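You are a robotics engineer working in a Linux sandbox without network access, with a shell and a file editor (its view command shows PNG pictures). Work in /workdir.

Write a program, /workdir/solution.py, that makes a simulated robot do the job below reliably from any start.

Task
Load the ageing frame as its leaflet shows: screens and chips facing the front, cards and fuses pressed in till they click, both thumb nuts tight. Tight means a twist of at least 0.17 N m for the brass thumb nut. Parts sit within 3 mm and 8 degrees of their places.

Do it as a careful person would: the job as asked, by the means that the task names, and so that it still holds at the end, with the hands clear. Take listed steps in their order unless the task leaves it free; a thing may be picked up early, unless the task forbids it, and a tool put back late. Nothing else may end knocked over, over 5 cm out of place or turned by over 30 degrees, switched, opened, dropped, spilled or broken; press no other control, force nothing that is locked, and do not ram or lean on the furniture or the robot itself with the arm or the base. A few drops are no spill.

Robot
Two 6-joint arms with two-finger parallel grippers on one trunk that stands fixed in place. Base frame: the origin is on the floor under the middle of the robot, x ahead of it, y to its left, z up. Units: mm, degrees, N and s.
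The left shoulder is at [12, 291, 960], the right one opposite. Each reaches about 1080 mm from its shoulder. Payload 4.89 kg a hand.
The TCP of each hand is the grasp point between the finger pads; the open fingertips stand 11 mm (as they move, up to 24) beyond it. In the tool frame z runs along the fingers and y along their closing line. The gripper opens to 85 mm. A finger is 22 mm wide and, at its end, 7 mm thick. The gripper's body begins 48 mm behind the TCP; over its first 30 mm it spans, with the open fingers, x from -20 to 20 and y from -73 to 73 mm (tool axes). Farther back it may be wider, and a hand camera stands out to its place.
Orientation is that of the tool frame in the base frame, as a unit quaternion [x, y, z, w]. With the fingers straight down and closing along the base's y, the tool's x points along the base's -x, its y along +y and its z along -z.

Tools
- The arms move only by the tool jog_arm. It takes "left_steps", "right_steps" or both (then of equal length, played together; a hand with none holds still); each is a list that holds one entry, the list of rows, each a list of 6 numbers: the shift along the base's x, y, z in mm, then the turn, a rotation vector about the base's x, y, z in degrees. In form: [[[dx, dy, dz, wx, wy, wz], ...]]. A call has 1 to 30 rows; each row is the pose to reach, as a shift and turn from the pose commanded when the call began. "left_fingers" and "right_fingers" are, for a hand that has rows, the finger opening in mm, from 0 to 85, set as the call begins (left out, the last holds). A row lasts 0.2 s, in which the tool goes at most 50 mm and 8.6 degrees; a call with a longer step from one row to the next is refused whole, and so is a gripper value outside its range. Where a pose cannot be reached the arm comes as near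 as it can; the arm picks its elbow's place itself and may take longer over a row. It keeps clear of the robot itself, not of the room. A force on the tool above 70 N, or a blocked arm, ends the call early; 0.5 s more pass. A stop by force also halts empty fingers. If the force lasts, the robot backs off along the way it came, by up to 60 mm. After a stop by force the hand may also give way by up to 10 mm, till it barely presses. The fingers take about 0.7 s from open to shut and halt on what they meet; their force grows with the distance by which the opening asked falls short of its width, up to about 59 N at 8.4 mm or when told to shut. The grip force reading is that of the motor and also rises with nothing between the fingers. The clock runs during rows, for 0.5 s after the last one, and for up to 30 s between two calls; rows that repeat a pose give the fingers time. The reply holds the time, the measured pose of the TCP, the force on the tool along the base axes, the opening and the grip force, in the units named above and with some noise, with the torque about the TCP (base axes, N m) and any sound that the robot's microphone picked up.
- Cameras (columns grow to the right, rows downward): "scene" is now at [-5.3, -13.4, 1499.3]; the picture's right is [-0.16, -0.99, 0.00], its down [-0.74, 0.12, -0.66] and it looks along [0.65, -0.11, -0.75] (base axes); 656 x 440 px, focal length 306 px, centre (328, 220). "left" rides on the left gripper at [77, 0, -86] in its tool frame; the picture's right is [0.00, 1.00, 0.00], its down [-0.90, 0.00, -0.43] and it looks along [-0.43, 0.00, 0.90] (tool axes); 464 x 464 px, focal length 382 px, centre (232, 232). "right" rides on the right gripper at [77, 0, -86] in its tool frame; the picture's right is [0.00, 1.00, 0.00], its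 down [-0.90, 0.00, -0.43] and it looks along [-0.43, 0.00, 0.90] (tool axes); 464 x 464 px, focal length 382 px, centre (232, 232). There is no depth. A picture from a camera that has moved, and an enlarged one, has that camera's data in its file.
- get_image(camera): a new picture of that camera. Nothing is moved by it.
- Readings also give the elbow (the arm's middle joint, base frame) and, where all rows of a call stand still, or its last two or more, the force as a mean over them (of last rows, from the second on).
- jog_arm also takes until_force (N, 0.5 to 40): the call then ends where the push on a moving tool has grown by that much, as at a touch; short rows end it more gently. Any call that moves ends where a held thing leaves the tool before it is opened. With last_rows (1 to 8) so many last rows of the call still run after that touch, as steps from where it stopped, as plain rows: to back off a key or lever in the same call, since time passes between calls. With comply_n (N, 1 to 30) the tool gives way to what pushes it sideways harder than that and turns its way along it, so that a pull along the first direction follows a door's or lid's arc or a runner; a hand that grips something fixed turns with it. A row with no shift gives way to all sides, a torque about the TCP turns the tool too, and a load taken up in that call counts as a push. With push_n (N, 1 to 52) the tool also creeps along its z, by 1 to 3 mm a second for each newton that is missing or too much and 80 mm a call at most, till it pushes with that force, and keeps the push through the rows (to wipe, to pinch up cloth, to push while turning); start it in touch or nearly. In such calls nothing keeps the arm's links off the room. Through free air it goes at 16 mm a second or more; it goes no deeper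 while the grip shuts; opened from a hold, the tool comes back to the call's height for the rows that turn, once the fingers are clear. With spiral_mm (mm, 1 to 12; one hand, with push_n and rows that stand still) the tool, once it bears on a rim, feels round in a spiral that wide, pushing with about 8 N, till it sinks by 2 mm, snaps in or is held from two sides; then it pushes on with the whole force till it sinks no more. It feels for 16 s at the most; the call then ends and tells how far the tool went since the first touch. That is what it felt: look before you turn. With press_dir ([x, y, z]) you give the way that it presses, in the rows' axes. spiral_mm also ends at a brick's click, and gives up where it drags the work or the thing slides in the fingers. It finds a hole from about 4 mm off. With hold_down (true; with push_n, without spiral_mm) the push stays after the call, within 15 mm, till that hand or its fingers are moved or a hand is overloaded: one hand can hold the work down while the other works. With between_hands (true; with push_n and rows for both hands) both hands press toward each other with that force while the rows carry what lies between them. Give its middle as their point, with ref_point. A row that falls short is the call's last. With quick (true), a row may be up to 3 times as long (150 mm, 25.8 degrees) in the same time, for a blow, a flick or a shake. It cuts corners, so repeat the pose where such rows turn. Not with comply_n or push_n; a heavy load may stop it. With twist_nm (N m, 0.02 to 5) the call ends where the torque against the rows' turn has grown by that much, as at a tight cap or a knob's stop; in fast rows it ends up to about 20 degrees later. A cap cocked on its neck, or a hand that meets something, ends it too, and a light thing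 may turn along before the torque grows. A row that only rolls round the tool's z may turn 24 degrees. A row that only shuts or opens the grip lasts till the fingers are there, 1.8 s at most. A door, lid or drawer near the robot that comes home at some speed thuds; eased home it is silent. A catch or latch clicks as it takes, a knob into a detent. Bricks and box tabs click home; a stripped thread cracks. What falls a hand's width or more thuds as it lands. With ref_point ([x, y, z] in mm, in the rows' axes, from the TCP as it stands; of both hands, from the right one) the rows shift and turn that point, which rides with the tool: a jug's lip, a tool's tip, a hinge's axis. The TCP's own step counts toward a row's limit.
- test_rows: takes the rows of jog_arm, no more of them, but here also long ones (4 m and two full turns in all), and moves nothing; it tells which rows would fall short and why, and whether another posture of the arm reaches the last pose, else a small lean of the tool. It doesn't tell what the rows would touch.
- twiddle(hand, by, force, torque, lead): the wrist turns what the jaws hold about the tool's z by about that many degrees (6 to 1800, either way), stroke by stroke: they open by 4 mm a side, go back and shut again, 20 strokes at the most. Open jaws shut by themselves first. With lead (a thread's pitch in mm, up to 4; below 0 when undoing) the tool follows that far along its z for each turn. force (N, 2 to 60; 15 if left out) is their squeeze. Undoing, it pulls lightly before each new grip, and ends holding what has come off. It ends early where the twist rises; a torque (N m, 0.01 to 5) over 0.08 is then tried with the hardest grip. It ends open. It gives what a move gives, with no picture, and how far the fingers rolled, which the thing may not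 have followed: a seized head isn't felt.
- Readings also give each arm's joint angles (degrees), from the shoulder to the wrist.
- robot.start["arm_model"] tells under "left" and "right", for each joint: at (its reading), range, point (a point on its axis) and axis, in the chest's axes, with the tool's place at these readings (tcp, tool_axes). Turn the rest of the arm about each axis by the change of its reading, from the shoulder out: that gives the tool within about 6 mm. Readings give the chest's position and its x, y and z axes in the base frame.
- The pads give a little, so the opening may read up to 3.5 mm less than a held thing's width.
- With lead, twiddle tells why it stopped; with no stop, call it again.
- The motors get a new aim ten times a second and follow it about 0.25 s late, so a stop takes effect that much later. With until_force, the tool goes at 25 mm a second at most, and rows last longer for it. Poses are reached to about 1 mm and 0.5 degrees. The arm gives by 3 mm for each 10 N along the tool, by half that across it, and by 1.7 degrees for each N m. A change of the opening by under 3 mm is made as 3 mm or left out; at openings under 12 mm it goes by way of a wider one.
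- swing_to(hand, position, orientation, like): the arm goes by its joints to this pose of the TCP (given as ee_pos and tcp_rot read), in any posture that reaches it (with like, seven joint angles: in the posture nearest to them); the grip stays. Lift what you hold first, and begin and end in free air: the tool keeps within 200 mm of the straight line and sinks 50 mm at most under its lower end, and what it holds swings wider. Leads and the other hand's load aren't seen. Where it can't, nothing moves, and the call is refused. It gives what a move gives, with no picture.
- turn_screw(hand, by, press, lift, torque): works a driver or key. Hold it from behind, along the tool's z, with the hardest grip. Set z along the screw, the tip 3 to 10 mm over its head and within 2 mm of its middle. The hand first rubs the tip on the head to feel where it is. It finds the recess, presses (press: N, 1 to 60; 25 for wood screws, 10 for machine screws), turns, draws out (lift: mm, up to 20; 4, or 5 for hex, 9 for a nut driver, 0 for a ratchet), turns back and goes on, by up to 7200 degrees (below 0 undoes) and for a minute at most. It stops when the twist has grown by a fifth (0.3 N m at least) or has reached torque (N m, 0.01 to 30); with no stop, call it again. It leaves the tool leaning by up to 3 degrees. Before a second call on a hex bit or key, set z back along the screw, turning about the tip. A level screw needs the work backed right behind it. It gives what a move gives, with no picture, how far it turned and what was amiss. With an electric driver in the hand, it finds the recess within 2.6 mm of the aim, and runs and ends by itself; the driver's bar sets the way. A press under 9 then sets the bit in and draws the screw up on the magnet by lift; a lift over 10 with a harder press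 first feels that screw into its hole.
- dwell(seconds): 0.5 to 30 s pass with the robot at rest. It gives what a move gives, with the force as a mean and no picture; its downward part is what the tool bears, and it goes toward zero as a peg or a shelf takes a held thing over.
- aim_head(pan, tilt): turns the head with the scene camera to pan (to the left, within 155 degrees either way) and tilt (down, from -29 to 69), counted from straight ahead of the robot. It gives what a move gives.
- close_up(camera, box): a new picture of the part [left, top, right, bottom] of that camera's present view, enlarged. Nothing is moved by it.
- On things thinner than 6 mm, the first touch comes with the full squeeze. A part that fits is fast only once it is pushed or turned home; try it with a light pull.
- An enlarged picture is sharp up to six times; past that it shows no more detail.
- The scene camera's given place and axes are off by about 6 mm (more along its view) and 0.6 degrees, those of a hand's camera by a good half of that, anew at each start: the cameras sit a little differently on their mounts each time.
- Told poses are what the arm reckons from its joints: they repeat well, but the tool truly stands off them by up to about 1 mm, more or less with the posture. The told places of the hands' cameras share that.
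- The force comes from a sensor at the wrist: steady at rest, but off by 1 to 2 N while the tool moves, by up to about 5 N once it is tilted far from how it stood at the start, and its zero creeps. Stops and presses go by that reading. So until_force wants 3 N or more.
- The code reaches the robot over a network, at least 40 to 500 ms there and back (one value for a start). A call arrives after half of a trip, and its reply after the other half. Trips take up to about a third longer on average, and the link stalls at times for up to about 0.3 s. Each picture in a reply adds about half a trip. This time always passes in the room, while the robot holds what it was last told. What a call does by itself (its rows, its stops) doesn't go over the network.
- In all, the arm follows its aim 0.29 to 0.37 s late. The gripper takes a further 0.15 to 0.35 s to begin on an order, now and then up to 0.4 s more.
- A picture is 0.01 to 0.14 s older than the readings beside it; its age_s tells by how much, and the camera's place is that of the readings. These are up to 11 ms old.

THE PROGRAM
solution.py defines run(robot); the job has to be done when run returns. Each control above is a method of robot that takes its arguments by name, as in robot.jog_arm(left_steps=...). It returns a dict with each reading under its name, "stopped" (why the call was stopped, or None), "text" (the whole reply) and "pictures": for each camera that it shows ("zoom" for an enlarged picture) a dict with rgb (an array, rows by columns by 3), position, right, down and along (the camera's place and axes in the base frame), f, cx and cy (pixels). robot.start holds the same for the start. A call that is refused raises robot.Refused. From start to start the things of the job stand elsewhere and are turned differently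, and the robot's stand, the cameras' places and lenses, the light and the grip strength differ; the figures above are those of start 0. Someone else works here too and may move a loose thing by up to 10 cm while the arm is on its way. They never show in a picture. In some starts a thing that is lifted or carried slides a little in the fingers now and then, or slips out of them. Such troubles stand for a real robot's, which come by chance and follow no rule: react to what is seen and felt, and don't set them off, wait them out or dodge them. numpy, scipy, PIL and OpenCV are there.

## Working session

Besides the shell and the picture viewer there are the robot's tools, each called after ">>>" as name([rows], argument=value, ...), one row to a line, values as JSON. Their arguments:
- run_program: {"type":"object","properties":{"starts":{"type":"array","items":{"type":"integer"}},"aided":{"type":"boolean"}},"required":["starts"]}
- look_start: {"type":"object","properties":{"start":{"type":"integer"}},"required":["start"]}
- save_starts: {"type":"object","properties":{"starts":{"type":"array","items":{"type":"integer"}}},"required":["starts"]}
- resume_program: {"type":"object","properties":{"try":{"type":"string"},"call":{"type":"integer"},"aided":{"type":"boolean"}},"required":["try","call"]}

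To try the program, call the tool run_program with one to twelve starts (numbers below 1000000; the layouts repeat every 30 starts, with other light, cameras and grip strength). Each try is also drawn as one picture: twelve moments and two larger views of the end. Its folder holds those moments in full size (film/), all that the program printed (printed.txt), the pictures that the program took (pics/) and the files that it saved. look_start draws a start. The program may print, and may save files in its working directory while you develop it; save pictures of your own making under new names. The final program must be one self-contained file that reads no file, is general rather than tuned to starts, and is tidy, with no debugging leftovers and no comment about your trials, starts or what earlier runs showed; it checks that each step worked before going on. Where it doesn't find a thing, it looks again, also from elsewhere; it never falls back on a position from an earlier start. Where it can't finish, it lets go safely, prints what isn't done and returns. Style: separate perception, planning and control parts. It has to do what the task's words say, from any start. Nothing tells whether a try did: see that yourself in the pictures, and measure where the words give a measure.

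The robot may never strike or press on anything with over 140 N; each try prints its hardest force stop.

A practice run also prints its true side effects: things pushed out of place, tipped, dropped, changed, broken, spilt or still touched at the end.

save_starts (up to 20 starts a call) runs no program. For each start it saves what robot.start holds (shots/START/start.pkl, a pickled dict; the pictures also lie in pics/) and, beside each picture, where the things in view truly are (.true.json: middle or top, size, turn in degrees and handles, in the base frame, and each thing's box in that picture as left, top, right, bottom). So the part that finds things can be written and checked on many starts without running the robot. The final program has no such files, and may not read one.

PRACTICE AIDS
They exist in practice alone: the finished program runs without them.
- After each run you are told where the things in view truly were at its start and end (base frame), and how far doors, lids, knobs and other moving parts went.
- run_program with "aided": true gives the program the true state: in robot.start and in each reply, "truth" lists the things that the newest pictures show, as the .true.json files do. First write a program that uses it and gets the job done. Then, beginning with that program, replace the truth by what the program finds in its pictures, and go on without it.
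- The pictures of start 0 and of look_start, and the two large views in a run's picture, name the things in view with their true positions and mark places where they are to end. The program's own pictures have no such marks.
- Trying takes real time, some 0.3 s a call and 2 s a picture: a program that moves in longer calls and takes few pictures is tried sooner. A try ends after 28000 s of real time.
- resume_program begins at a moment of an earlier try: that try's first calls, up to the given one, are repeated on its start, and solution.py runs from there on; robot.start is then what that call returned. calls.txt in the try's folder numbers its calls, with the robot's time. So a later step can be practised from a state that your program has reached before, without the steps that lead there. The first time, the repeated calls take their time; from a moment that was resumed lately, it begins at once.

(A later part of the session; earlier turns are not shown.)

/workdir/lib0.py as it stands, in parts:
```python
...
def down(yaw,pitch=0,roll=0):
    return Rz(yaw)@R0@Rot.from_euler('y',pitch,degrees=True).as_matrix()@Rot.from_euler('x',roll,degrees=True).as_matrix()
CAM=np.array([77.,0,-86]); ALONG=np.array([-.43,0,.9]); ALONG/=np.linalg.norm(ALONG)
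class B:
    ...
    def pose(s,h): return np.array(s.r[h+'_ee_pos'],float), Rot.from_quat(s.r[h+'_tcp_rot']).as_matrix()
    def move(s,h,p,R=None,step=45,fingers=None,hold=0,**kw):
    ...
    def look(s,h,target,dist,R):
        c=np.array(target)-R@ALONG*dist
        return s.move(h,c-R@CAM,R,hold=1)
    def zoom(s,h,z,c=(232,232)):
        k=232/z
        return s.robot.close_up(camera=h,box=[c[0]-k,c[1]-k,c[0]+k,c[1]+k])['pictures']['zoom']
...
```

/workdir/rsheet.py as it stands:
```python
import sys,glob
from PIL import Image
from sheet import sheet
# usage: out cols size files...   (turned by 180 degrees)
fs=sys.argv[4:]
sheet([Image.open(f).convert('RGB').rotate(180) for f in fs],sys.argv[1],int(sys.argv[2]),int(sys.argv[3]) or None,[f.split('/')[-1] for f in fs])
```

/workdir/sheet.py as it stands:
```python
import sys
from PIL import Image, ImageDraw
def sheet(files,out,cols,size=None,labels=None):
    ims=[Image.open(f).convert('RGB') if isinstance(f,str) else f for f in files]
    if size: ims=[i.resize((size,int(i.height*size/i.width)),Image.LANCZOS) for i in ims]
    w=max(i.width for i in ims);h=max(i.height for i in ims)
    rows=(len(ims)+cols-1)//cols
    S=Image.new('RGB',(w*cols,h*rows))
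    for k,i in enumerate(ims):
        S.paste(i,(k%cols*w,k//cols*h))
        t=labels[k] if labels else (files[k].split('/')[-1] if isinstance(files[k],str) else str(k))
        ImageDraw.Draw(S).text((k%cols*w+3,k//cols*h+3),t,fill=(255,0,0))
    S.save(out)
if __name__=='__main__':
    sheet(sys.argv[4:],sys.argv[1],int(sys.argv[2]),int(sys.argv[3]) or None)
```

View /workdir/tmp/a.png

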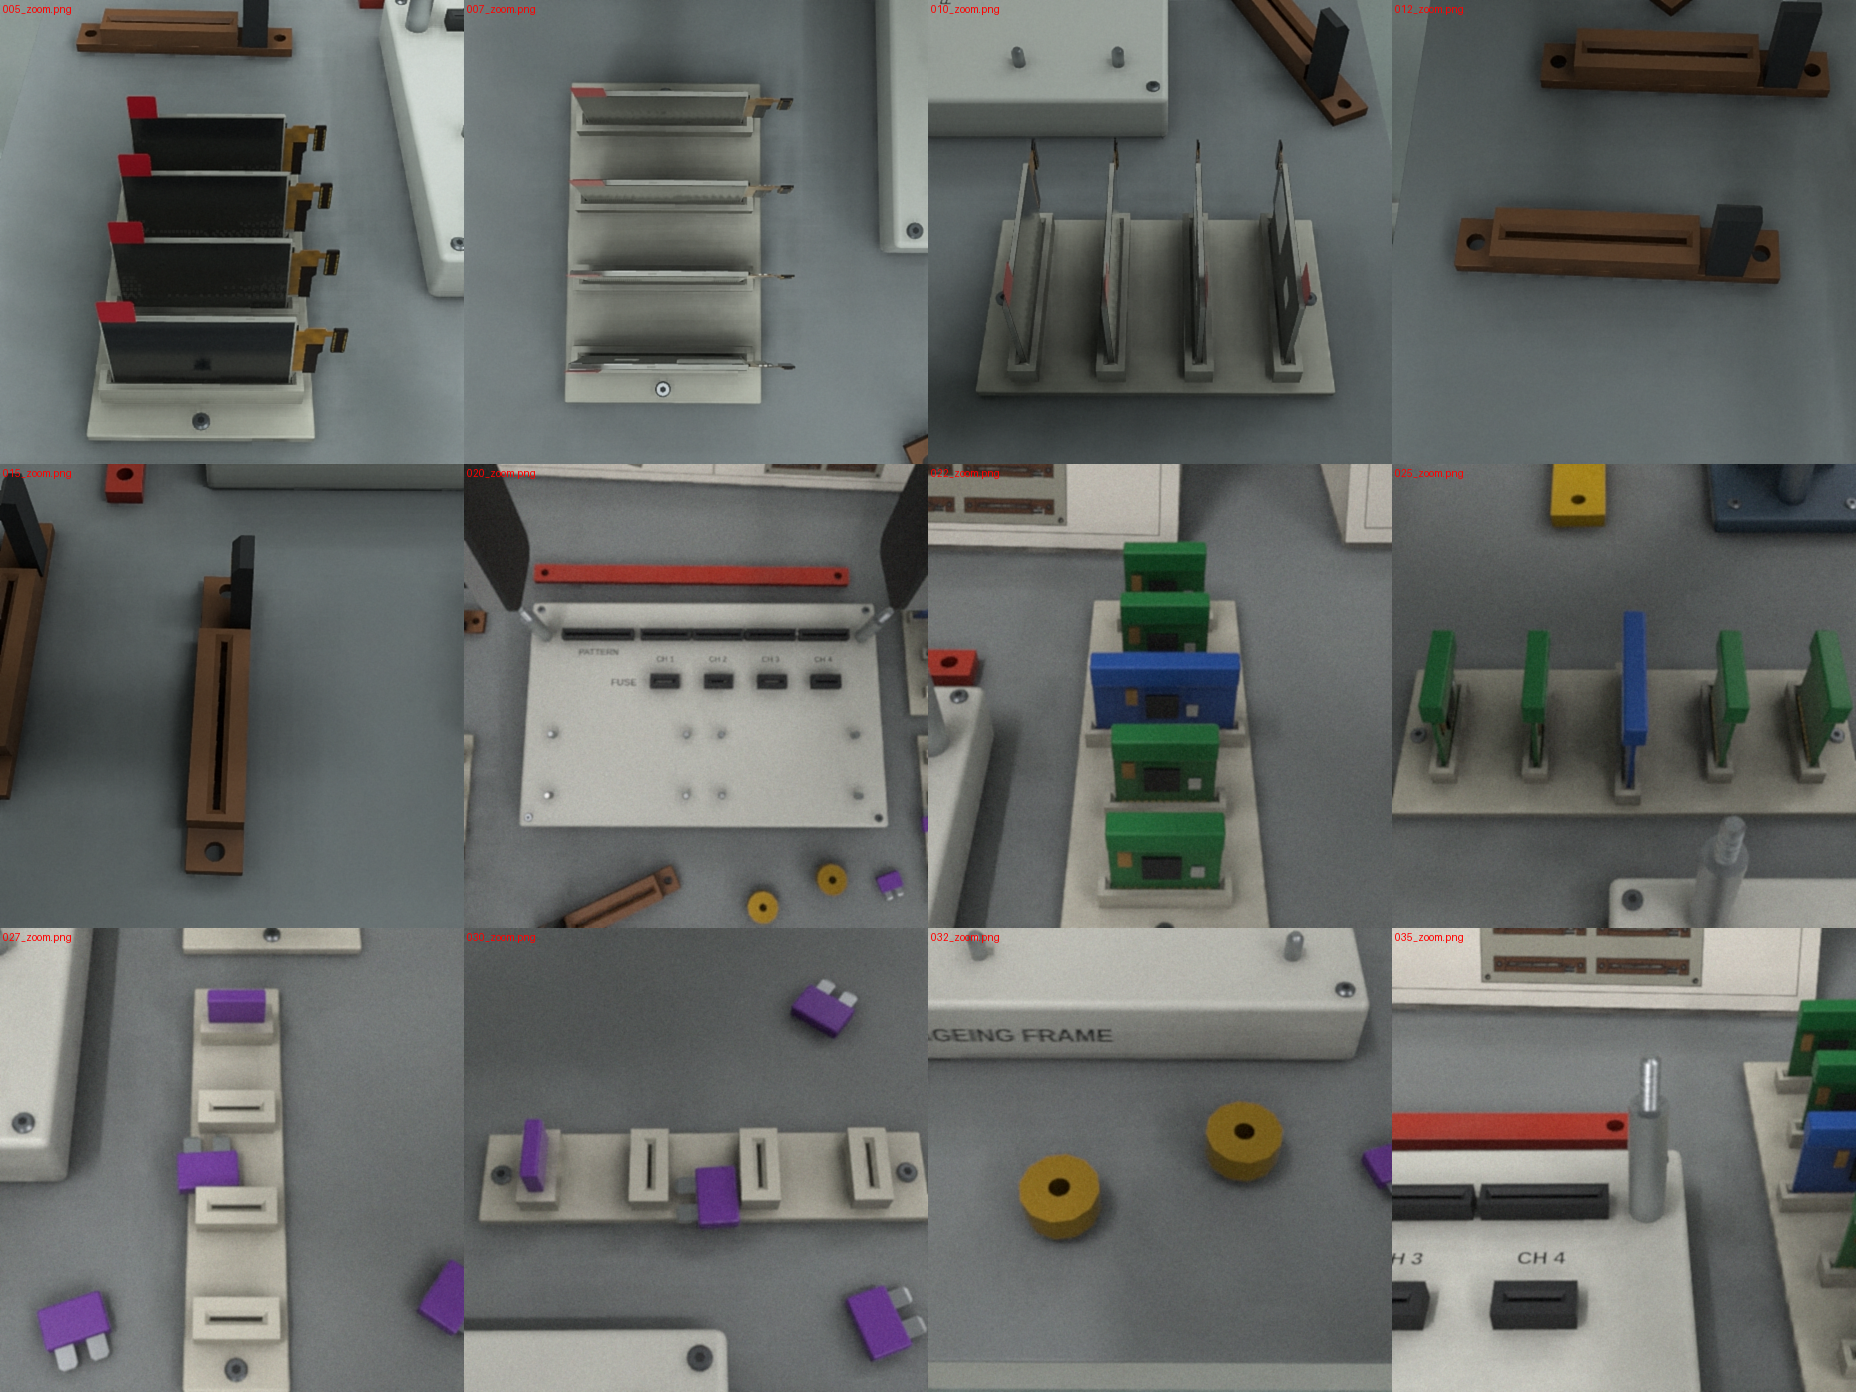

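```bash
cd /workdir
python3 - <<'EOF'
import json,numpy as np,pickle
U=np.array([1,-1,0])/2**.5; V=np.array([1,1,0])/2**.5
for i in range(22):
    t=json.load(open(f'shots/{i}/pics/000_scene.true.json'))['things']
    d=[x for x in t if 'display' in x['name']][0]['centre']
    sh=np.array(d)-[423,-120,774]; su,sv=round(sh@U/50)*50,round(sh@V/50)*50
    o=np.array([764,-389,0])+su*U+sv*V
    s=pickle.load(open(f'shots/{i}/start.pkl','rb'))
    print(i,(su,sv),'f',s['pictures']['right']['f'],s['pictures']['scene']['f'],[(round((np.array(x['centre'])-o)@U),round((np.array(x['centre'])-o)@V),x['centre'][2],x['yaw']+45,x['tilt']) for x in t if 'fuse' in x['name'] and x['tilt']>0])
for i in range(4):
    s=pickle.load(open(f'shots/{i}/start.pkl','rb'))
    print(s['chest position'],s['arm_model']['right']['point'])
    from scipy.spatial.transform import Rotation as Rot
    for h in ('left','right'):
        R=Rot.from_quat(s[h+'_tcp_rot']).as_matrix(); p=s['pictures'][h]
        print(R.T@(p['position']-s[h+'_ee_pos']),R.T@p['along'],R.T@p['right'])
EOF
```

```text
0 (0, 0) f 381.9 306.2 [(-47, -54, 743.0, 199.0, 90), (66, -45, 743.0, -127.0, 90), (-9, -1, 747.0, 3.0, 90)]
1 (0, 50) f 381.9 310.7 [(19, 3, 745.0, -73.0, 68)]
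2 (50, 50) f 381.9 305.9 [(19, -64, 745.0, 211.0, 82)]
3 (0, 0) f 381.9 276.6 [(64, -36, 743.0, 109.0, 90), (21, 3, 745.0, 214.0, 82)]
4 (-50, -50) f 381.9 253.2 [(-8, -76, 744.0, 170.0, 66)]
5 (0, -100) f 381.9 254.1 [(63, -80, 743.0, -121.0, 90)]
6 (-50, 0) f 381.9 252.7 [(53, -52, 743.0, 122.0, 90)]
7 (-50, 0) f 381.9 275.4 [(54, -41, 743.0, 119.0, 90), (-61, -97, 743.0, 137.0, 90)]
8 (-50, 100) f 381.9 303.0 [(75, -2, 743.0, 213.0, 90)]
9 (50, 50) f 381.9 279.3 []
10 (0, 50) f 381.9 294.1 [(-40, -59, 743.0, 98.0, 90), (-16, -37, 746.0, -93.0, 114)]
11 (50, -50) f 381.9 304.0 [(-5, -74, 746.0, -107.0, 85), (-20, 3, 745.0, 160.0, 85)]
12 (0, 0) f 381.9 302.4 []
13 (0, 50) f 381.9 277.8 [(-11, -34, 747.0, 178.0, 90)]
14 (-50, 50) f 381.9 340.4 []
15 (-50, 0) f 381.9 267.4 [(-21, 25, 745.0, -53.0, 100)]
16 (-50, 100) f 381.9 256.5 [(-58, -67, 743.0, -91.0, 90)]
17 (-50, 50) f 381.9 260.2 []
18 (50, 0) f 381.9 296.1 []
19 (-50, 100) f 381.9 318.9 [(3, -78, 745.0, -61.0, 95), (-26, -14, 743.0, 87.0, 90)]
20 (-50, 0) f 381.9 263.0 [(56, -71, 743.0, 103.0, 90)]
21 (50, 100) f 381.9 286.2 []
[-0.1, 0.0, 960.1] [[60.0, -420.0, 0.0], [74.0, -282.7, 0.0], [74.0, -282.7, 0.0], [74.2, -414.4, 424.8], [461.5, -453.9, 378.5], [474.3, -327.5, 378.5], [573.8, -337.4, 278.4]]
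[ 76.8006464    0.24639935 -87.1       ] [-4.31300337e-01  2.62600337e-04  9.02200000e-01] [-2.9999740e-04  1.0000026e+00 -5.0000000e-04]
[ 7.69001292e+01 -3.54003230e-02 -8.60999354e+01] [-0.43089616  0.00091879  0.90240192] [ 5.0001920e-04  1.0000096e+00 -7.9999040e-04]
[0.1, -0.1, 960.0] [[60.0, -420.0, 0.0], [49.6, -282.4, 0.0], [49.6, -282.4, 0.0], [20.8, -416.0, 423.2], [410.3, -386.5, 391.3], [400.8, -259.8, 391.3], [500.5, -252.3, 291.3]]
[ 76.6   0.5 -87. ] [-0.4291 -0.0014  0.9032] [-7.0e-04  1.0e+00  1.2e-03]
[ 76.7   0.3 -86.1] [-0.4299 -0.0018  0.9028] [-0.0012  1.      0.0015]
[0.1, -0.0, 960.0] [[60.0, -420.0, 0.0], [77.6, -283.1, 0.0], [77.6, -283.1, 0.0], [161.6, -426.0, 412.7], [548.5, -475.6, 373.1], [564.6, -349.7, 373.1], [663.4, -362.6, 272.7]]
[ 76.999446    -0.35399945 -86.3       ] [-4.3010014e-01  3.6020014e-04  9.0280000e-01] [-3.9999720e-04  1.0000028e+00 -6.0000000e-04]
[ 76.84666012  -0.12664004 -86.49338004] [-4.29717318e-01  1.63308020e-04  9.02890702e-01] [-3.58817847e-06  1.00000380e+00 -1.04010976e-04]
[0.1, -0.0, 959.9] [[60.0, -420.0, 0.0], [65.3, -282.1, 0.0], [65.3, -282.1, 0.0], [48.7, -412.6, 424.8], [428.8, -427.3, 330.0], [433.7, -300.3, 330.0], [533.6, -304.2, 229.9]]
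[ 76.22564737  -0.4        -87.25262565] [-4.31396535e-01 -2.00000000e-04  9.02164597e-01] [-1.10059780e-03  1.00000000e+00 -2.97799402e-04]
[ 77.1   0.1 -86.1] [-0.4304 -0.001   0.9026] [-1.4e-03  1.0e+00  4.0e-04]
```

```bash
cd /workdir; cat lib0.py > solution.py; cat >> solution.py <<'EOF'
def run(robot):
    b=B(robot)
    def P(*k): print(*[(x,b.r[x]) for x in k])
    b.move('left',[450,350,1100],down(0))
    b.move('right',[560,-150,950],down(0))
    # left camera looks at right gripper from +y
    Rl=down(-90,-50)
    b.move('left',[480,250,1100],down(-80))
    r=b.look('left',[560,-150,1000],330,down(-90,-60)); print(r['text'])
    for yaw in (0,90):
        b.move('right',[560,-150,950],down(yaw))
        for w in (85,20,0):
            b.move('right',[560,-150,950],fingers=w,hold=5); P('right_grip_width','right_gripper_force','right_ee_pos')
            b.zoom('left',1.6 if w!=20 else 4,(232,232) if w!=20 else (232,232-45))
    b.move('left',[450,350,1150],down(-45))
    b.move('right',[600,-200,900],down(-45))
    c=np.array([622,-238,0])+V*40-U*70
    for w in (0,6,12,20,30,40,60,85):
        b.move('right',c+Z*800,fingers=w,hold=5); P('right_ee_pos','right_ft_force')
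        p,_=b.pose('right')
        rows=[[0,0,-1.5*(i+1),0,0,0] for i in range(22)]
        b.r=robot.jog_arm(right_steps=[rows],until_force=4); print(w,b.r['stopped']); P('right_ee_pos','right_ft_force','right_grip_width','time_s')
        b.r=robot.dwell(seconds=0.6); P('right_ee_pos','right_ft_force')
    print(b.r['text'])
EOF
```

```text
(no output)
```

>>> run_program(starts=[0], aided=true)

```text
start 0: the program ran to its end; ended at 86 s after 44 calls; force stops 0; side effects: none; picture: runs/007_start0/film.png
truly, at the start (base frame, mm): brown module cradle middle [517.0, -243.0, 766.0], turned 160.0 degrees; burn-in display middle [423.0, -120.0, 774.0], turned -45.0 degrees; brown module cradle middle [563.0, 57.0, 766.0], turned -47.0 degrees; burn-in display middle [447.0, -96.0, 774.0], turned -45.0 degrees; brown module cradle middle [671.0, 185.0, 766.0], turned 90.0 degrees; burn-in display middle [471.0, -72.0, 774.0], turned -45.0 degrees; brown module cradle middle [643.0, 98.0, 766.0], turned -47.0 degrees; burn-in display middle [495.0, -48.0, 774.0], turned -45.0 degrees; red clamp bar middle [767.0, -87.0, 744.0], turned -46.0 degrees; purple blade fuse middle [693.0, -394.0, 743.0], turned 154.0 degrees; green driver card middle [848.0, -323.0, 766.0], turned -45.0 degrees; purple blade fuse middle [779.0, -467.0, 743.0], turned -172.0 degrees; green driver card middle [872.0, -299.0, 766.0], turned -45.0 degrees; purple blade fuse middle [757.0, -383.0, 747.0], turned -42.0 degrees; green driver card middle [920.0, -251.0, 766.0], turned -45.0 degrees; purple blade fuse middle [800.0, -353.0, 755.0], turned -45.0 degrees
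truly, at the end (base frame, mm): brown module cradle middle [517.0, -243.0, 766.0], turned 160.0 degrees; burn-in display middle [423.0, -120.0, 774.0], turned -45.0 degrees; brown module cradle middle [563.0, 57.0, 766.0], turned -47.0 degrees; burn-in display middle [447.0, -96.0, 774.0], turned -45.0 degrees; brown module cradle middle [671.0, 185.0, 766.0], turned 90.0 degrees; burn-in display middle [471.0, -72.0, 774.0], turned -45.0 degrees; brown module cradle middle [643.0, 98.0, 766.0], turned -47.0 degrees; burn-in display middle [495.0, -48.0, 774.0], turned -45.0 degrees; red clamp bar middle [767.0, -87.0, 744.0], turned -46.0 degrees; purple blade fuse middle [779.0, -467.0, 743.0], turned -172.0 degrees; brass thumb nut middle [607.0, -329.0, 747.0], turned -52.0 degrees; brass thumb nut middle [662.0, -353.0, 747.0], turned -70.0 degrees; ageing frame leaflet middle [919.0, 30.0, 873.0], turned -48.0 degrees
in row 8 (right hand): the force on the tool changed by as much as was asked; the commanded pose now lies on the row's line, as far along as the tool got
('right_ee_pos', [601.2, -160.1, 791.4]) ('right_ft_force', [0.0, 0.2, 0.7]) ('right_grip_width', 29.9) ('time_s', 65.4)
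('right_ee_pos', [601.2, -160.2, 791.4]) ('right_ft_force', [-0.1, -0.5, 0.1])
('right_ee_pos', [600.2, -160.2, 800.5]) ('right_ft_force', [-0.1, 0.0, -0.8])
40 stopped in row 9 (right hand): the force on the tool changed by as much as was asked; the commanded pose now lies on the row's line, as far along as the tool got
('right_ee_pos', [600.7, -159.9, 790.5]) ('right_ft_force', [-0.5, -0.3, 1.0]) ('right_grip_width', 40.0) ('time_s', 71.2)
('right_ee_pos', [600.7, -159.9, 790.5]) ('right_ft_force', [-0.6, -0.2, 0.2])
('right_ee_pos', [600.8, -160.0, 799.6]) ('right_ft_force', [0.4, 0.1, -0.5])
60 stopped in row 11 (right hand): the force on the tool changed by as much as was asked; the commanded pose now lies on the row's line, as far along as the tool got
('right_ee_pos', [600.0, -160.3, 787.0]) ('right_ft_force', [-0.3, -0.4, 1.8]) ('right_grip_width', 60.1) ('time_s', 77.5)
('right_ee_pos', [600.0, -160.3, 787.1]) ('right_ft_force', [-0.6, -0.2, 0.4])
('right_ee_pos', [601.1, -160.5, 799.3]) ('right_ft_force', [-0.5, 0.0, -0.4])
85 stopped in row 17 (right hand): the force on the tool changed by as much as was asked; the commanded pose now lies on the row's line, as far along as the tool got
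('right_ee_pos', [601.7, -160.2, 778.9]) ('right_ft_force', [-0.6, -0.3, 1.2]) ('right_grip_width', 84.8) ('time_s', 84.8)
('right_ee_pos', [601.6, -160.3, 778.9]) ('right_ft_force', [-0.4, -0.7, 1.2])
time_s: 86.2
left_ee_pos: [450.0, 349.6, 1149.9]
left_tcp_rot: [0.385, 0.923, -0.002, 0.002]
left_ft_force: [0.1, -0.5, -0.2]
left_mean force: [-0.03, -0.45, -0.14]
left_moment: [0.1, -0.01, -0.01]
left_grip_width: 85.3
left_gripper_force: 0.1
left_joint angles: [-9.7, -16.2, 0.0, 102.7, 86.6, 89.7, -55.0]
left_elbow: [-55.9, 393.1, 1368.2]
right_ee_pos: [601.6, -160.3, 778.9]
right_tcp_rot: [0.383, 0.924, 0.001, -0.002]
right_ft_force: [-0.4, -0.7, 1.2]
right_mean force: [-0.4, -0.52, 1.0]
right_moment: [0.11, -0.06, 0.01]
right_grip_width: 84.8
right_gripper_force: 0.2
right_joint angles: [12.7, 32.7, 0.0, 106.5, 139.0, 89.8, 57.7]
right_elbow: [281.9, -363.0, 1318.1]
chest position: [-0.1, 0.0, 960.1]
chest axes: [[1.0, 0.0, 0.0], [0.0, 1.0, 0.0], [0.0, 0.0, 1.0]]
head pan, tilt: [-9.4, 48.8]
```

```bash
cd /workdir; grep -E "^\(|reach" runs/007_start0/printed.txt | cut -c1-170; python3 rsheet.py tmp/a.png 3 0 runs/007_start0/pics/0*zoom.png
```

```text
('right_grip_width', 85.3) ('right_gripper_force', 0.1) ('right_ee_pos', [559.9, -149.9, 950.8])
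('right_grip_width', 20.0) ('right_gripper_force', 0.1) ('right_ee_pos', [560.5, -150.7, 950.0])
('right_grip_width', 0.0) ('right_gripper_force', 47.3) ('right_ee_pos', [559.7, -149.7, 949.8])
('right_grip_width', 85.3) ('right_gripper_force', 0.2) ('right_ee_pos', [560.0, -150.1, 949.9])
('right_grip_width', 19.5) ('right_gripper_force', 0.0) ('right_ee_pos', [560.0, -150.1, 949.9])
('right_grip_width', 0.0) ('right_gripper_force', 47.7) ('right_ee_pos', [560.0, -150.1, 949.9])
('right_ee_pos', [600.2, -159.9, 799.9]) ('right_ft_force', [0.2, 0.0, 0.5])
('right_ee_pos', [601.0, -159.8, 791.9]) ('right_ft_force', [-0.3, -0.3, 0.9]) ('right_grip_width', 0.0) ('time_s', 43.1)
('right_ee_pos', [601.0, -159.8, 791.9]) ('right_ft_force', [-0.5, -0.6, 0.4])
('right_ee_pos', [600.6, -159.8, 800.2]) ('right_ft_force', [0.0, -0.4, -0.4])
('right_ee_pos', [601.2, -159.7, 792.3]) ('right_ft_force', [-0.5, 0.1, 0.2]) ('right_grip_width', 6.0) ('time_s', 48.6)
('right_ee_pos', [601.2, -159.7, 792.3]) ('right_ft_force', [0.1, -0.1, 0.2])
('right_ee_pos', [599.8, -160.8, 799.6]) ('right_ft_force', [0.1, -0.2, -0.6])
('right_ee_pos', [600.0, -160.7, 792.1]) ('right_ft_force', [-0.5, -0.5, 0.9]) ('right_grip_width', 12.0) ('time_s', 54.1)
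('right_ee_pos', [600.0, -160.7, 792.1]) ('right_ft_force', [-0.3, -0.5, 0.8])
('right_ee_pos', [601.0, -159.8, 800.3]) ('right_ft_force', [-0.2, -0.2, -0.3])
('right_ee_pos', [601.0, -160.4, 792.4]) ('right_ft_force', [-0.7, -0.4, 0.4]) ('right_grip_width', 20.0) ('time_s', 59.7)
('right_ee_pos', [601.0, -160.4, 792.4]) ('right_ft_force', [-0.7, -0.8, 0.5])
('right_ee_pos', [600.6, -160.6, 799.9]) ('right_ft_force', [-0.2, -0.3, -0.3])
('right_ee_pos', [601.2, -160.1, 791.4]) ('right_ft_force', [0.0, 0.2, 0.7]) ('right_grip_width', 29.9) ('time_s', 65.4)
('right_ee_pos', [601.2, -160.2, 791.4]) ('right_ft_force', [-0.1, -0.5, 0.1])
('right_ee_pos', [600.2, -160.2, 800.5]) ('right_ft_force', [-0.1, 0.0, -0.8])
('right_ee_pos', [600.7, -159.9, 790.5]) ('right_ft_force', [-0.5, -0.3, 1.0]) ('right_grip_width', 40.0) ('time_s', 71.2)
('right_ee_pos', [600.7, -159.9, 790.5]) ('right_ft_force', [-0.6, -0.2, 0.2])
('right_ee_pos', [600.8, -160.0, 799.6]) ('right_ft_force', [0.4, 0.1, -0.5])
('right_ee_pos', [600.0, -160.3, 787.0]) ('right_ft_force', [-0.3, -0.4, 1.8]) ('right_grip_width', 60.1) ('time_s', 77.5)
('right_ee_pos', [600.0, -160.3, 787.1]) ('right_ft_force', [-0.6, -0.2, 0.4])
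('right_ee_pos', [601.1, -160.5, 799.3]) ('right_ft_force', [-0.5, 0.0, -0.4])
('right_ee_pos', [601.7, -160.2, 778.9]) ('right_ft_force', [-0.6, -0.3, 1.2]) ('right_grip_width', 84.8) ('time_s', 84.8)
('right_ee_pos', [601.6, -160.3, 778.9]) ('right_ft_force', [-0.4, -0.7, 1.2])
```

View /workdir/tmp/a.png

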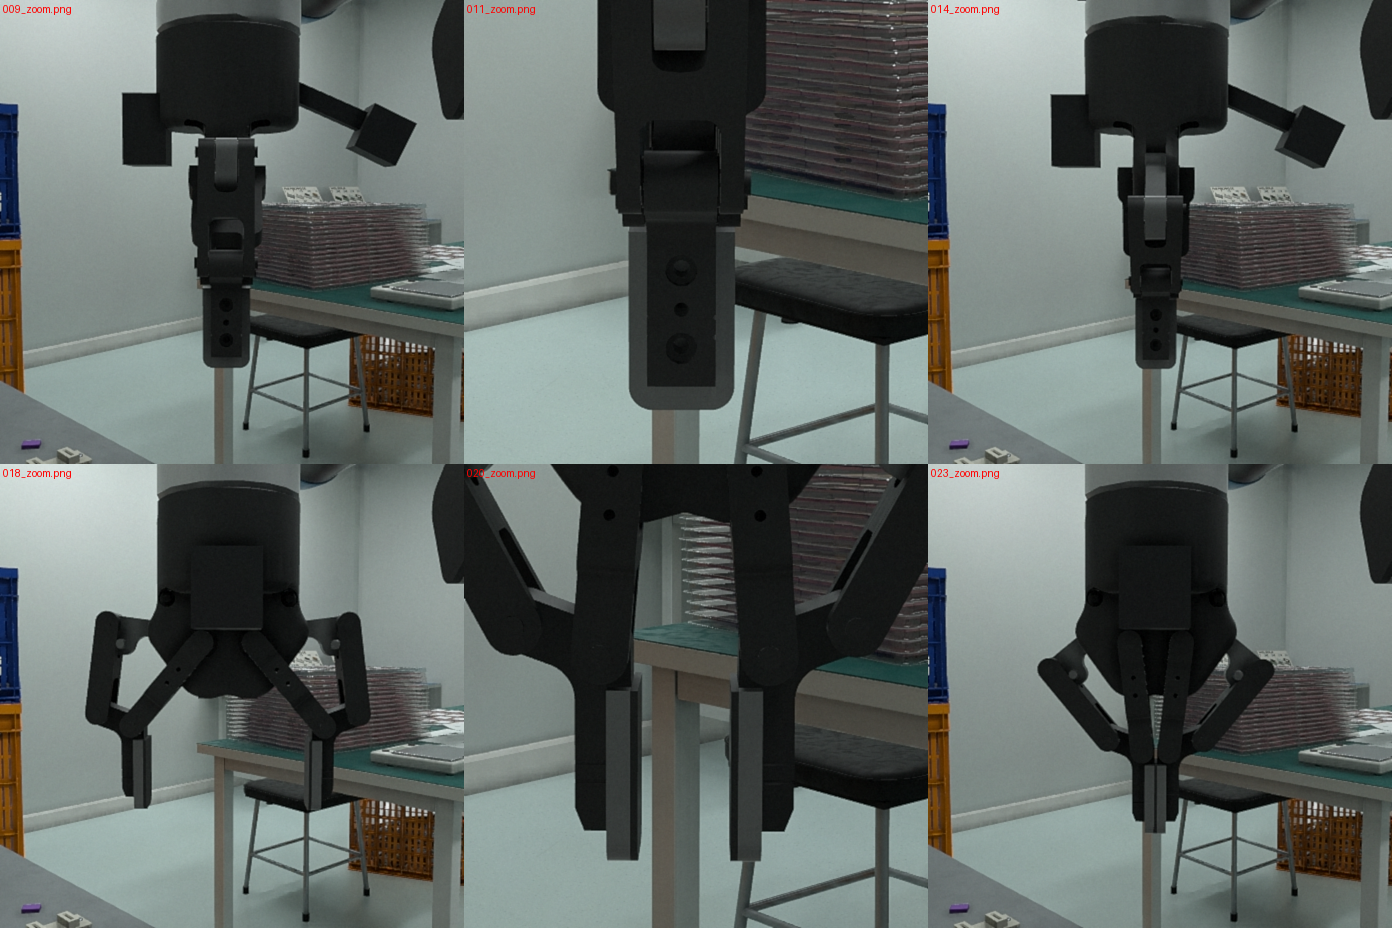

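```bash
cd /workdir
cat lib0.py > solution.py; cat >> solution.py <<'EOF'
def run(robot):
    b=B(robot)
    b.move('left',[450,350,1100],down(0))
    cp,cR=b.pose('right')
    def go(p,R,step=45,hold=0,tag='',**kw):
        nonlocal cp,cR
        d=np.array(p)-cp; w=np.degrees(Rot.from_matrix(R@cR.T).as_rotvec())
        n=int(max(1,np.ceil(np.linalg.norm(d)/step),np.ceil(np.linalg.norm(w)/8.3)))
        rows=[list(np.r_[d,w]*(i+1)/n) for i in range(n)]
        rows+=[rows[-1]]*hold
        b.r=robot.jog_arm(right_steps=[rows],**kw); cp=np.array(p,float); cR=R
        rep(tag+str(d.round(1)))
    def rep(tag):
        m,Rm=b.pose('right')
        print(tag,(m-cp).round(1),np.degrees(Rot.from_matrix(Rm@cR.T).as_rotvec()).round(1),b.r['right_ft_force'],b.r['time_s'],'SHORT' if 'out of reach' in b.r['text'] else '')
    R=down(-45)
    p=np.array([720,-150,900.])
    go(p,R)
    for k in range(2): b.r=robot.dwell(seconds=1); rep('dwell')
    for d in ([0,0,-30],[0,0,-5],[0,0,-5],[.5,0,0],[.5,0,0],[-.5,0,0],[-.5,0,0],[0,.5,0],[0,.5,0],[0,-1,0],[0,0,-5],[0,0,5],[0,0,-5],[20,0,0],[-20,0,0],[0,20,0],[0,-20,0]):
        go(cp+d,R)
        b.r=robot.dwell(seconds=.5); rep('   dwell')
    go(cp+[0,0,-20],R,step=1,tag='slow')
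    go(cp+[0,0,20],R,step=1,tag='slow')
    go(cp+[0,0,-20],R,step=2,tag='slow uf',until_force=5)
    def L(t,d,R,zs):
        c=np.array(t)-R@ALONG*d
        go(c-R@CAM,R,hold=1,tag='look')
        for z in zs:
            if z==1: robot.get_image(camera='right')
            else: b.zoom('right',z)
    C=np.array([688,-172,768.])
    L(C,330,down(45,15),[1])
    L(C,330,down(-45,10),[1])
    L(C,330,down(0,-10),[1])
    L(C,330,down(90,0),[1])
    for u in (-100,0,100):
        L(C+U*u+V*55,220,down(45,0),[2])
        L(C+U*u+V*55,220,down(-45,0),[2])
        L(C+U*u-V*55,220,down(45,15),[2])
        L(C+U*u-V*55,220,down(-45,-10),[2])
EOF
```

```text
(no output)
```

>>> run_program(starts=[0], aided=true)

```text
start 0: the program ran to its end; ended at 113 s after 73 calls; force stops 0; side effects: none; picture: runs/008_start0/film.png
truly, at the start (base frame, mm): brown module cradle middle [517.0, -243.0, 766.0], turned 160.0 degrees; burn-in display middle [423.0, -120.0, 774.0], turned -45.0 degrees; brown module cradle middle [563.0, 57.0, 766.0], turned -47.0 degrees; burn-in display middle [447.0, -96.0, 774.0], turned -45.0 degrees; brown module cradle middle [671.0, 185.0, 766.0], turned 90.0 degrees; burn-in display middle [471.0, -72.0, 774.0], turned -45.0 degrees; brown module cradle middle [643.0, 98.0, 766.0], turned -47.0 degrees; burn-in display middle [495.0, -48.0, 774.0], turned -45.0 degrees; red clamp bar middle [767.0, -87.0, 744.0], turned -46.0 degrees; purple blade fuse middle [693.0, -394.0, 743.0], turned 154.0 degrees; green driver card middle [848.0, -323.0, 766.0], turned -45.0 degrees; purple blade fuse middle [779.0, -467.0, 743.0], turned -172.0 degrees; green driver card middle [872.0, -299.0, 766.0], turned -45.0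 degrees; purple blade fuse middle [757.0, -383.0, 747.0], turned -42.0 degrees; green driver card middle [920.0, -251.0, 766.0], turned -45.0 degrees; purple blade fuse middle [800.0, -353.0, 755.0], turned -45.0 degrees
truly, at the end (base frame, mm): brown module cradle middle [517.0, -243.0, 766.0], turned 160.0 degrees; burn-in display middle [423.0, -120.0, 774.0], turned -45.0 degrees; brown module cradle middle [563.0, 57.0, 766.0], turned -47.0 degrees; burn-in display middle [447.0, -96.0, 774.0], turned -45.0 degrees; brown module cradle middle [671.0, 185.0, 766.0], turned 90.0 degrees; burn-in display middle [471.0, -72.0, 774.0], turned -45.0 degrees; brown module cradle middle [643.0, 98.0, 766.0], turned -47.0 degrees; burn-in display middle [495.0, -48.0, 774.0], turned -45.0 degrees; red clamp bar middle [767.0, -87.0, 744.0], turned -46.0 degrees; purple blade fuse middle [693.0, -394.0, 743.0], turned 154.0 degrees; green driver card middle [848.0, -323.0, 766.0], turned -45.0 degrees; purple blade fuse middle [779.0, -467.0, 743.0], turned -172.0 degrees; green driver card middle [872.0, -299.0, 766.0], turned -45.0 degrees; purple blade fuse middle [757.0, -383.0, 747.0], turned -42.0 degrees; green driver card middle [920.0, -251.0, 766.0], turned -45.0 degrees; purple blade fuse middle [800.0, -353.0, 755.0], turned -45.0 degrees
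] [-0.5, -0.4, -0.2] 30.2 
[ 0.  0. -5.] [-0.2  0.2 -0.3] [ 0.1 -0.   0.1] [-0.4, -0.2, 0.5] 31.2 
   dwell [-0.3  0.2  0. ] [ 0.1 -0.   0.1] [-0.3, -0.2, 0.6] 32.4 
[0. 0. 5.] [-0.2  0.2 -0.1] [ 0.1 -0.   0.1] [0.6, -0.1, -0.1] 33.4 
   dwell [-0.2  0.2 -0.2] [ 0.1 -0.   0.1] [0.3, -0.4, 0.0] 34.6 
[ 0.  0. -5.] [-0.2  0.2 -0.4] [ 0.1 -0.   0.1] [0.0, 0.1, 0.2] 35.6 
   dwell [-0.2  0.2 -0.4] [ 0.1 -0.   0.1] [0.2, 0.2, 0.5] 36.8 
[20.  0.  0.] [ 0.  -0.5 -0.2] [0.1 0.1 0.1] [-0.1, -0.7, 0.0] 37.9 
   dwell [ 0.  -0.4 -0.1] [ 0.1 -0.   0.1] [-0.4, -0.8, -0.3] 39.1 
[-20.   0.   0.] [-0.2 -0.2 -0.5] [ 0.1 -0.   0.1] [0.2, -0.1, 0.2] 40.1 
   dwell [ 0.  -0.1 -0.3] [ 0.1 -0.   0.1] [0.0, 0.4, -0.1] 41.3 
[ 0. 20.  0.] [ 0.2 -0.2  0.1] [ 0.   0.1 -0. ] [-0.6, -0.9, -0.1] 42.4 
   dwell [ 0.2 -0.3  0.2] [0.1 0.1 0.1] [-0.6, -1.1, -0.1] 43.6 
[  0. -20.   0.] [-0.2 -0.1 -0.1] [0.1 0.1 0.1] [0.0, 0.1, 0.0] 44.6 
   dwell [-0.1 -0.1 -0.2] [0.1 0.1 0.1] [-0.5, 0.2, 0.1] 45.8 
slow[  0.   0. -20.] [ 0.3  0.  -0.2] [0.1 0.1 0.1] [0.1, 0.1, 0.3] 50.6 
slow[ 0.  0. 20.] [-0.1  0.  -0.2] [0.1 0.1 0.1] [-0.7, 0.0, -0.3] 55.5 
slow uf[  0.   0. -20.] [ 0.1  0.1 -0.5] [0.1 0.1 0.1] [-0.6, 0.0, 0.8] 58.3 
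look[-37.8 -27.8 154.4] [ 0.1 -0.3 -0.6] [-0.  0. -0.] [0.1, -0.5, -0.4] 61.5 
look[-13.6  25.3  -1.6] [-0.1  0.3 -0.5] [-0.1 -0.  -0.1] [0.1, -0.3, -0.2] 65.0 
look[-81.6 -19.4 -22.7] [ 0.3 -0.2 -0.1] [ 0.   0.  -0.1] [-0.2, 0.0, -0.2] 67.5 
look[101.  -65.3  14.5] [ 0.2 -0.1 -0.5] [ 0.2 -0.1  0.2] [-0.3, 0.0, 0.0] 71.1 
look[-44.4 162.2 -99.3] [ 0.2 -0.3 -0.7] [-0.2  0.2  0.2] [0.0, -0.8, 0.1] 73.6 
look[ 0.  25.2  0. ] [ 0.2 -0.1 -0.5] [-0.2  0.2  0.1] [-0.2, -0.6, 0.2] 77.1 
look[-56.8 -82.    0.8] [ 0.3 -0.  -0.4] [0.2 0.  0. ] [-0.3, -0.1, -0.1] 80.6 
look[-34.6  17.8  -5.6] [ 0.1 -0.1 -0.3] [-0.1 -0.  -0.1] [-0.8, -0.7, 0.2] 84.3 
look[162.1 -31.8   4.8] [-0.2 -0.9 -0.4] [0.3 0.1 0.2] [-0.5, -0.3, -0.4] 87.8 
look[ 0.  25.2  0. ] [ 0.1 -0.4  0.1] [-0.1  0.  -0. ] [0.2, -0.4, 0.0] 91.3 
look[-56.8 -82.    0.8] [-0.3 -0.3 -0.4] [-0.2 -0.1  0.1] [0.4, -0.4, 0.4] 94.9 
look[-34.6  17.8  -5.6] [ 0.2 -0.3 -0.3] [ 0.1 -0.1  0.2] [0.5, -0.4, 0.3] 98.6 
look[162.1 -31.8   4.8] [ 0.1 -0.4 -0.5] [-0.   0.1  0. ] [-1.1, -0.5, 0.1] 102.1 
look[ 0.  25.2  0. ] [ 0.3 -0.2 -0.2] [-0.1  0.1 -0.2] [0.0, -0.4, -0.1] 105.6 
look[-56.8 -82.    0.8] [-0.4 -0.3 -0.5] [ 0.  -0.1 -0.2] [0.0, -0.2, -0.1] 109.1 
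look[-34.6  17.8  -5.6] [ 0.5 -0.4  0.3] [0.1 0.  0. ] [0.4, -0.6, 0.2] 112.8
```

```bash
cd /workdir; cat runs/008_start0/printed.txt | cut -c1-130; ls runs/008_start0/pics | grep png | tr '\n' ' '
```

```text
[ 146.3  187.  -196.5] [-0.5  0.3 -0.5] [ 0.  0. -0.] [-0.5, -0.7, 0.9] 4.6 
dwell [-0.4  0.  -0.7] [ 0.1 -0.   0.1] [-0.4, -0.4, 0.2] 6.3 
dwell [-0.4  0.  -0.8] [ 0.1 -0.   0.1] [-0.4, -0.5, 0.2] 8.0 
[  0.   0. -30.] [0.1 0.1 0.2] [ 0.1 -0.   0.1] [0.2, 0.3, 0.2] 9.0 
   dwell [ 0.2  0.2 -0.4] [ 0.1 -0.   0.1] [0.1, 0.0, 0.0] 10.2 
[ 0.  0. -5.] [ 0.   0.2 -0.1] [ 0.1 -0.   0.1] [0.1, -0.3, -0.1] 11.2 
   dwell [0.  0.2 0. ] [ 0.1 -0.   0.1] [-0.2, -0.1, -0.4] 12.4 
[ 0.  0. -5.] [ 0.   0.2 -0.4] [ 0.1 -0.   0.1] [-0.3, 0.4, 0.4] 13.4 
   dwell [ 0.   0.2 -0.2] [ 0.1 -0.   0.1] [-0.5, 0.4, 0.3] 14.6 
[0.5 0.  0. ] [-0.5  0.2 -0.2] [ 0.1 -0.   0.1] [-0.3, 0.3, 0.1] 15.6 
   dwell [-0.5  0.2 -0.2] [ 0.1 -0.   0.1] [-0.4, 0.1, 0.0] 16.9 
[0.5 0.  0. ] [ 0.  -0.2  0. ] [ 0.1 -0.   0.1] [-0.5, -0.6, 0.0] 17.9 
   dwell [-0.1 -0.2  0. ] [ 0.1 -0.   0.1] [-0.5, -0.5, 0.0] 19.1 
[-0.5  0.   0. ] [ 0.4 -0.2  0. ] [ 0.1 -0.   0.1] [-0.2, -0.3, -0.2] 20.1 
   dwell [ 0.4 -0.2  0. ] [ 0.1 -0.   0.1] [-0.3, -0.5, -0.3] 21.3 
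[-0.5  0.   0. ] [ 0.2  0.  -0.4] [ 0.1 -0.   0.1] [-0.5, -0.4, -0.2] 22.3 
   dwell [ 0.2  0.  -0.4] [ 0.1 -0.   0.1] [-0.2, -0.3, 0.1] 23.5 
[0.  0.5 0. ] [ 0.2 -0.5 -0.4] [ 0.1 -0.   0.1] [-0.3, -0.2, -0.1] 24.5 
   dwell [ 0.2 -0.5 -0.3] [ 0.1 -0.   0.1] [-0.2, -0.1, 0.1] 25.7 
[0.  0.5 0. ] [ 0.2  0.2 -0.1] [ 0.1 -0.   0.1] [-0.5, -0.5, -0.6] 26.7 
   dwell [ 0.2  0.2 -0.2] [ 0.1 -0.   0.1] [-0.5, -0.2, -0.3] 27.9 
[ 0. -1.  0.] [ 0.   0.  -0.2] [ 0.1 -0.   0.1] [-0.5, -0.2, -0.1] 29.0 
   dwell [ 0.   0.  -0.2] [ 0.1 -0.   0.1] [-0.5, -0.4, -0.2] 30.2 
[ 0.  0. -5.] [-0.2  0.2 -0.3] [ 0.1 -0.   0.1] [-0.4, -0.2, 0.5] 31.2 
   dwell [-0.3  0.2  0. ] [ 0.1 -0.   0.1] [-0.3, -0.2, 0.6] 32.4 
[0. 0. 5.] [-0.2  0.2 -0.1] [ 0.1 -0.   0.1] [0.6, -0.1, -0.1] 33.4 
   dwell [-0.2  0.2 -0.2] [ 0.1 -0.   0.1] [0.3, -0.4, 0.0] 34.6 
[ 0.  0. -5.] [-0.2  0.2 -0.4] [ 0.1 -0.   0.1] [0.0, 0.1, 0.2] 35.6 
   dwell [-0.2  0.2 -0.4] [ 0.1 -0.   0.1] [0.2, 0.2, 0.5] 36.8 
[20.  0.  0.] [ 0.  -0.5 -0.2] [0.1 0.1 0.1] [-0.1, -0.7, 0.0] 37.9 
   dwell [ 0.  -0.4 -0.1] [ 0.1 -0.   0.1] [-0.4, -0.8, -0.3] 39.1 
[-20.   0.   0.] [-0.2 -0.2 -0.5] [ 0.1 -0.   0.1] [0.2, -0.1, 0.2] 40.1 
   dwell [ 0.  -0.1 -0.3] [ 0.1 -0.   0.1] [0.0, 0.4, -0.1] 41.3 
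[ 0. 20.  0.] [ 0.2 -0.2  0.1] [ 0.   0.1 -0. ] [-0.6, -0.9, -0.1] 42.4 
   dwell [ 0.2 -0.3  0.2] [0.1 0.1 0.1] [-0.6, -1.1, -0.1] 43.6 
[  0. -20.   0.] [-0.2 -0.1 -0.1] [0.1 0.1 0.1] [0.0, 0.1, 0.0] 44.6 
   dwell [-0.1 -0.1 -0.2] [0.1 0.1 0.1] [-0.5, 0.2, 0.1] 45.8 
slow[  0.   0. -20.] [ 0.3  0.  -0.2] [0.1 0.1 0.1] [0.1, 0.1, 0.3] 50.6 
slow[ 0.  0. 20.] [-0.1  0.  -0.2] [0.1 0.1 0.1] [-0.7, 0.0, -0.3] 55.5 
slow uf[  0.   0. -20.] [ 0.1  0.1 -0.5] [0.1 0.1 0.1] [-0.6, 0.0, 0.8] 58.3 
look[-37.8 -27.8 154.4] [ 0.1 -0.3 -0.6] [-0.  0. -0.] [0.1, -0.5, -0.4] 61.5 
look[-13.6  25.3  -1.6] [-0.1  0.3 -0.5] [-0.1 -0.  -0.1] [0.1, -0.3, -0.2] 65.0 
look[-81.6 -19.4 -22.7] [ 0.3 -0.2 -0.1] [ 0.   0.  -0.1] [-0.2, 0.0, -0.2] 67.5 
look[101.  -65.3  14.5] [ 0.2 -0.1 -0.5] [ 0.2 -0.1  0.2] [-0.3, 0.0, 0.0] 71.1 
look[-44.4 162.2 -99.3] [ 0.2 -0.3 -0.7] [-0.2  0.2  0.2] [0.0, -0.8, 0.1] 73.6 
look[ 0.  25.2  0. ] [ 0.2 -0.1 -0.5] [-0.2  0.2  0.1] [-0.2, -0.6, 0.2] 77.1 
look[-56.8 -82.    0.8] [ 0.3 -0.  -0.4] [0.2 0.  0. ] [-0.3, -0.1, -0.1] 80.6 
look[-34.6  17.8  -5.6] [ 0.1 -0.1 -0.3] [-0.1 -0.  -0.1] [-0.8, -0.7, 0.2] 84.3 
look[162.1 -31.8   4.8] [-0.2 -0.9 -0.4] [0.3 0.1 0.2] [-0.5, -0.3, -0.4] 87.8 
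look[ 0.  25.2  0. ] [ 0.1 -0.4  0.1] [-0.1  0.  -0. ] [0.2, -0.4, 0.0] 91.3 
look[-56.8 -82.    0.8] [-0.3 -0.3 -0.4] [-0.2 -0.1  0.1] [0.4, -0.4, 0.4] 94.9 
look[-34.6  17.8  -5.6] [ 0.2 -0.3 -0.3] [ 0.1 -0.1  0.2] [0.5, -0.4, 0.3] 98.6 
look[162.1 -31.8   4.8] [ 0.1 -0.4 -0.5] [-0.   0.1  0. ] [-1.1, -0.5, 0.1] 102.1 
look[ 0.  25.2  0. ] [ 0.3 -0.2 -0.2] [-0.1  0.1 -0.2] [0.0, -0.4, -0.1] 105.6 
look[-56.8 -82.    0.8] [-0.4 -0.3 -0.5] [ 0.  -0.1 -0.2] [0.0, -0.2, -0.1] 109.1 
look[-34.6  17.8  -5.6] [ 0.5 -0.4  0.3] [0.1 0.  0. ] [0.4, -0.6, 0.2] 112.8 
000_left.png 000_right.png 000_scene.png 053_right.png 055_right.png 058_right.png 060_right.png 063_zoom.png 065_zoom.png 068_zoom.png 070_zoom.png 073_zoom.png 075_zoom.png 078_zoom.png 080_zoom.png 083_zoom.png 085_zoom.png 088_zoom.png 090_zoom.png 
```

```bash
cd /workdir; cat > dev.py <<'EOF'
import json,glob,numpy as np,cv2
from PIL import Image
from scipy.spatial.transform import Rotation as Rot
U=np.array([1,-1,0])/2**.5; V=np.array([1,1,0])/2**.5; Z=np.array([0,0,1.])
def load(f):
    f=f.replace('.png','').replace('.json','')
    c=json.load(open(f+'.json')); c['rgb']=np.array(Image.open(f+'.png').convert('RGB'))
    for k in ('position','right','down','along'): c[k]=np.array(c[k],float)
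    return c
def proj(c,P):
    d=np.asarray(P,float)-c['position']; z=d@c['along']
    return np.stack([c['cx']+c['f']*(d@c['right'])/z,c['cy']+c['f']*(d@c['down'])/z],-1)
def rectify(c,o,a,b,ra,rb,s):
    A,B=np.meshgrid(np.arange(ra[0],ra[1],1/s),np.arange(rb[1],rb[0],-1/s))
    q=proj(c,np.array(o)+A[...,None]*a+B[...,None]*b).astype(np.float32)-.5
    return cv2.remap(c['rgb'],q[...,0],q[...,1],cv2.INTER_CUBIC)
def grid(im,ra,rb,s,step=10,lab=20):
    im=im.copy()
    for a in range(int(np.ceil(ra[0]/step))*step,int(ra[1]),step):
        x=int(round((a-ra[0])*s)); cv2.line(im,(x,0),(x,8),(255,0,0),1)
        if a%lab==0: cv2.putText(im,str(a),(x-8,20),0,.35,(255,0,0),1)
        for b in range(int(np.ceil(rb[0]/step))*step,int(rb[1]),step):
            y=int(round((rb[1]-b)*s)); cv2.circle(im,(x,y),1,(255,0,255),-1)
    for b in range(int(np.ceil(rb[0]/step))*step,int(rb[1]),step):
        y=int(round((rb[1]-b)*s)); cv2.line(im,(0,y),(8,y),(255,0,0),1)
        if b%lab==0: cv2.putText(im,str(b),(10,y+4),0,.35,(255,0,0),1)
    return im
def save(im,f='tmp/a.png'): Image.fromarray(im).save(f)
EOF
python3 - <<'EOF'
from dev import *
c=load('runs/008_start0/pics/053_right')
ra,rb=(-170,170),(-110,110)
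im=grid(rectify(c,[688,-172,768],U,V,ra,rb,4),ra,rb,4)
save(im)
EOF
python3 rsheet.py tmp/b.png 4 0 runs/008_start0/pics/0{63,65,68,70,83,85,88,90}_zoom.png
```

```text
(no output)
```

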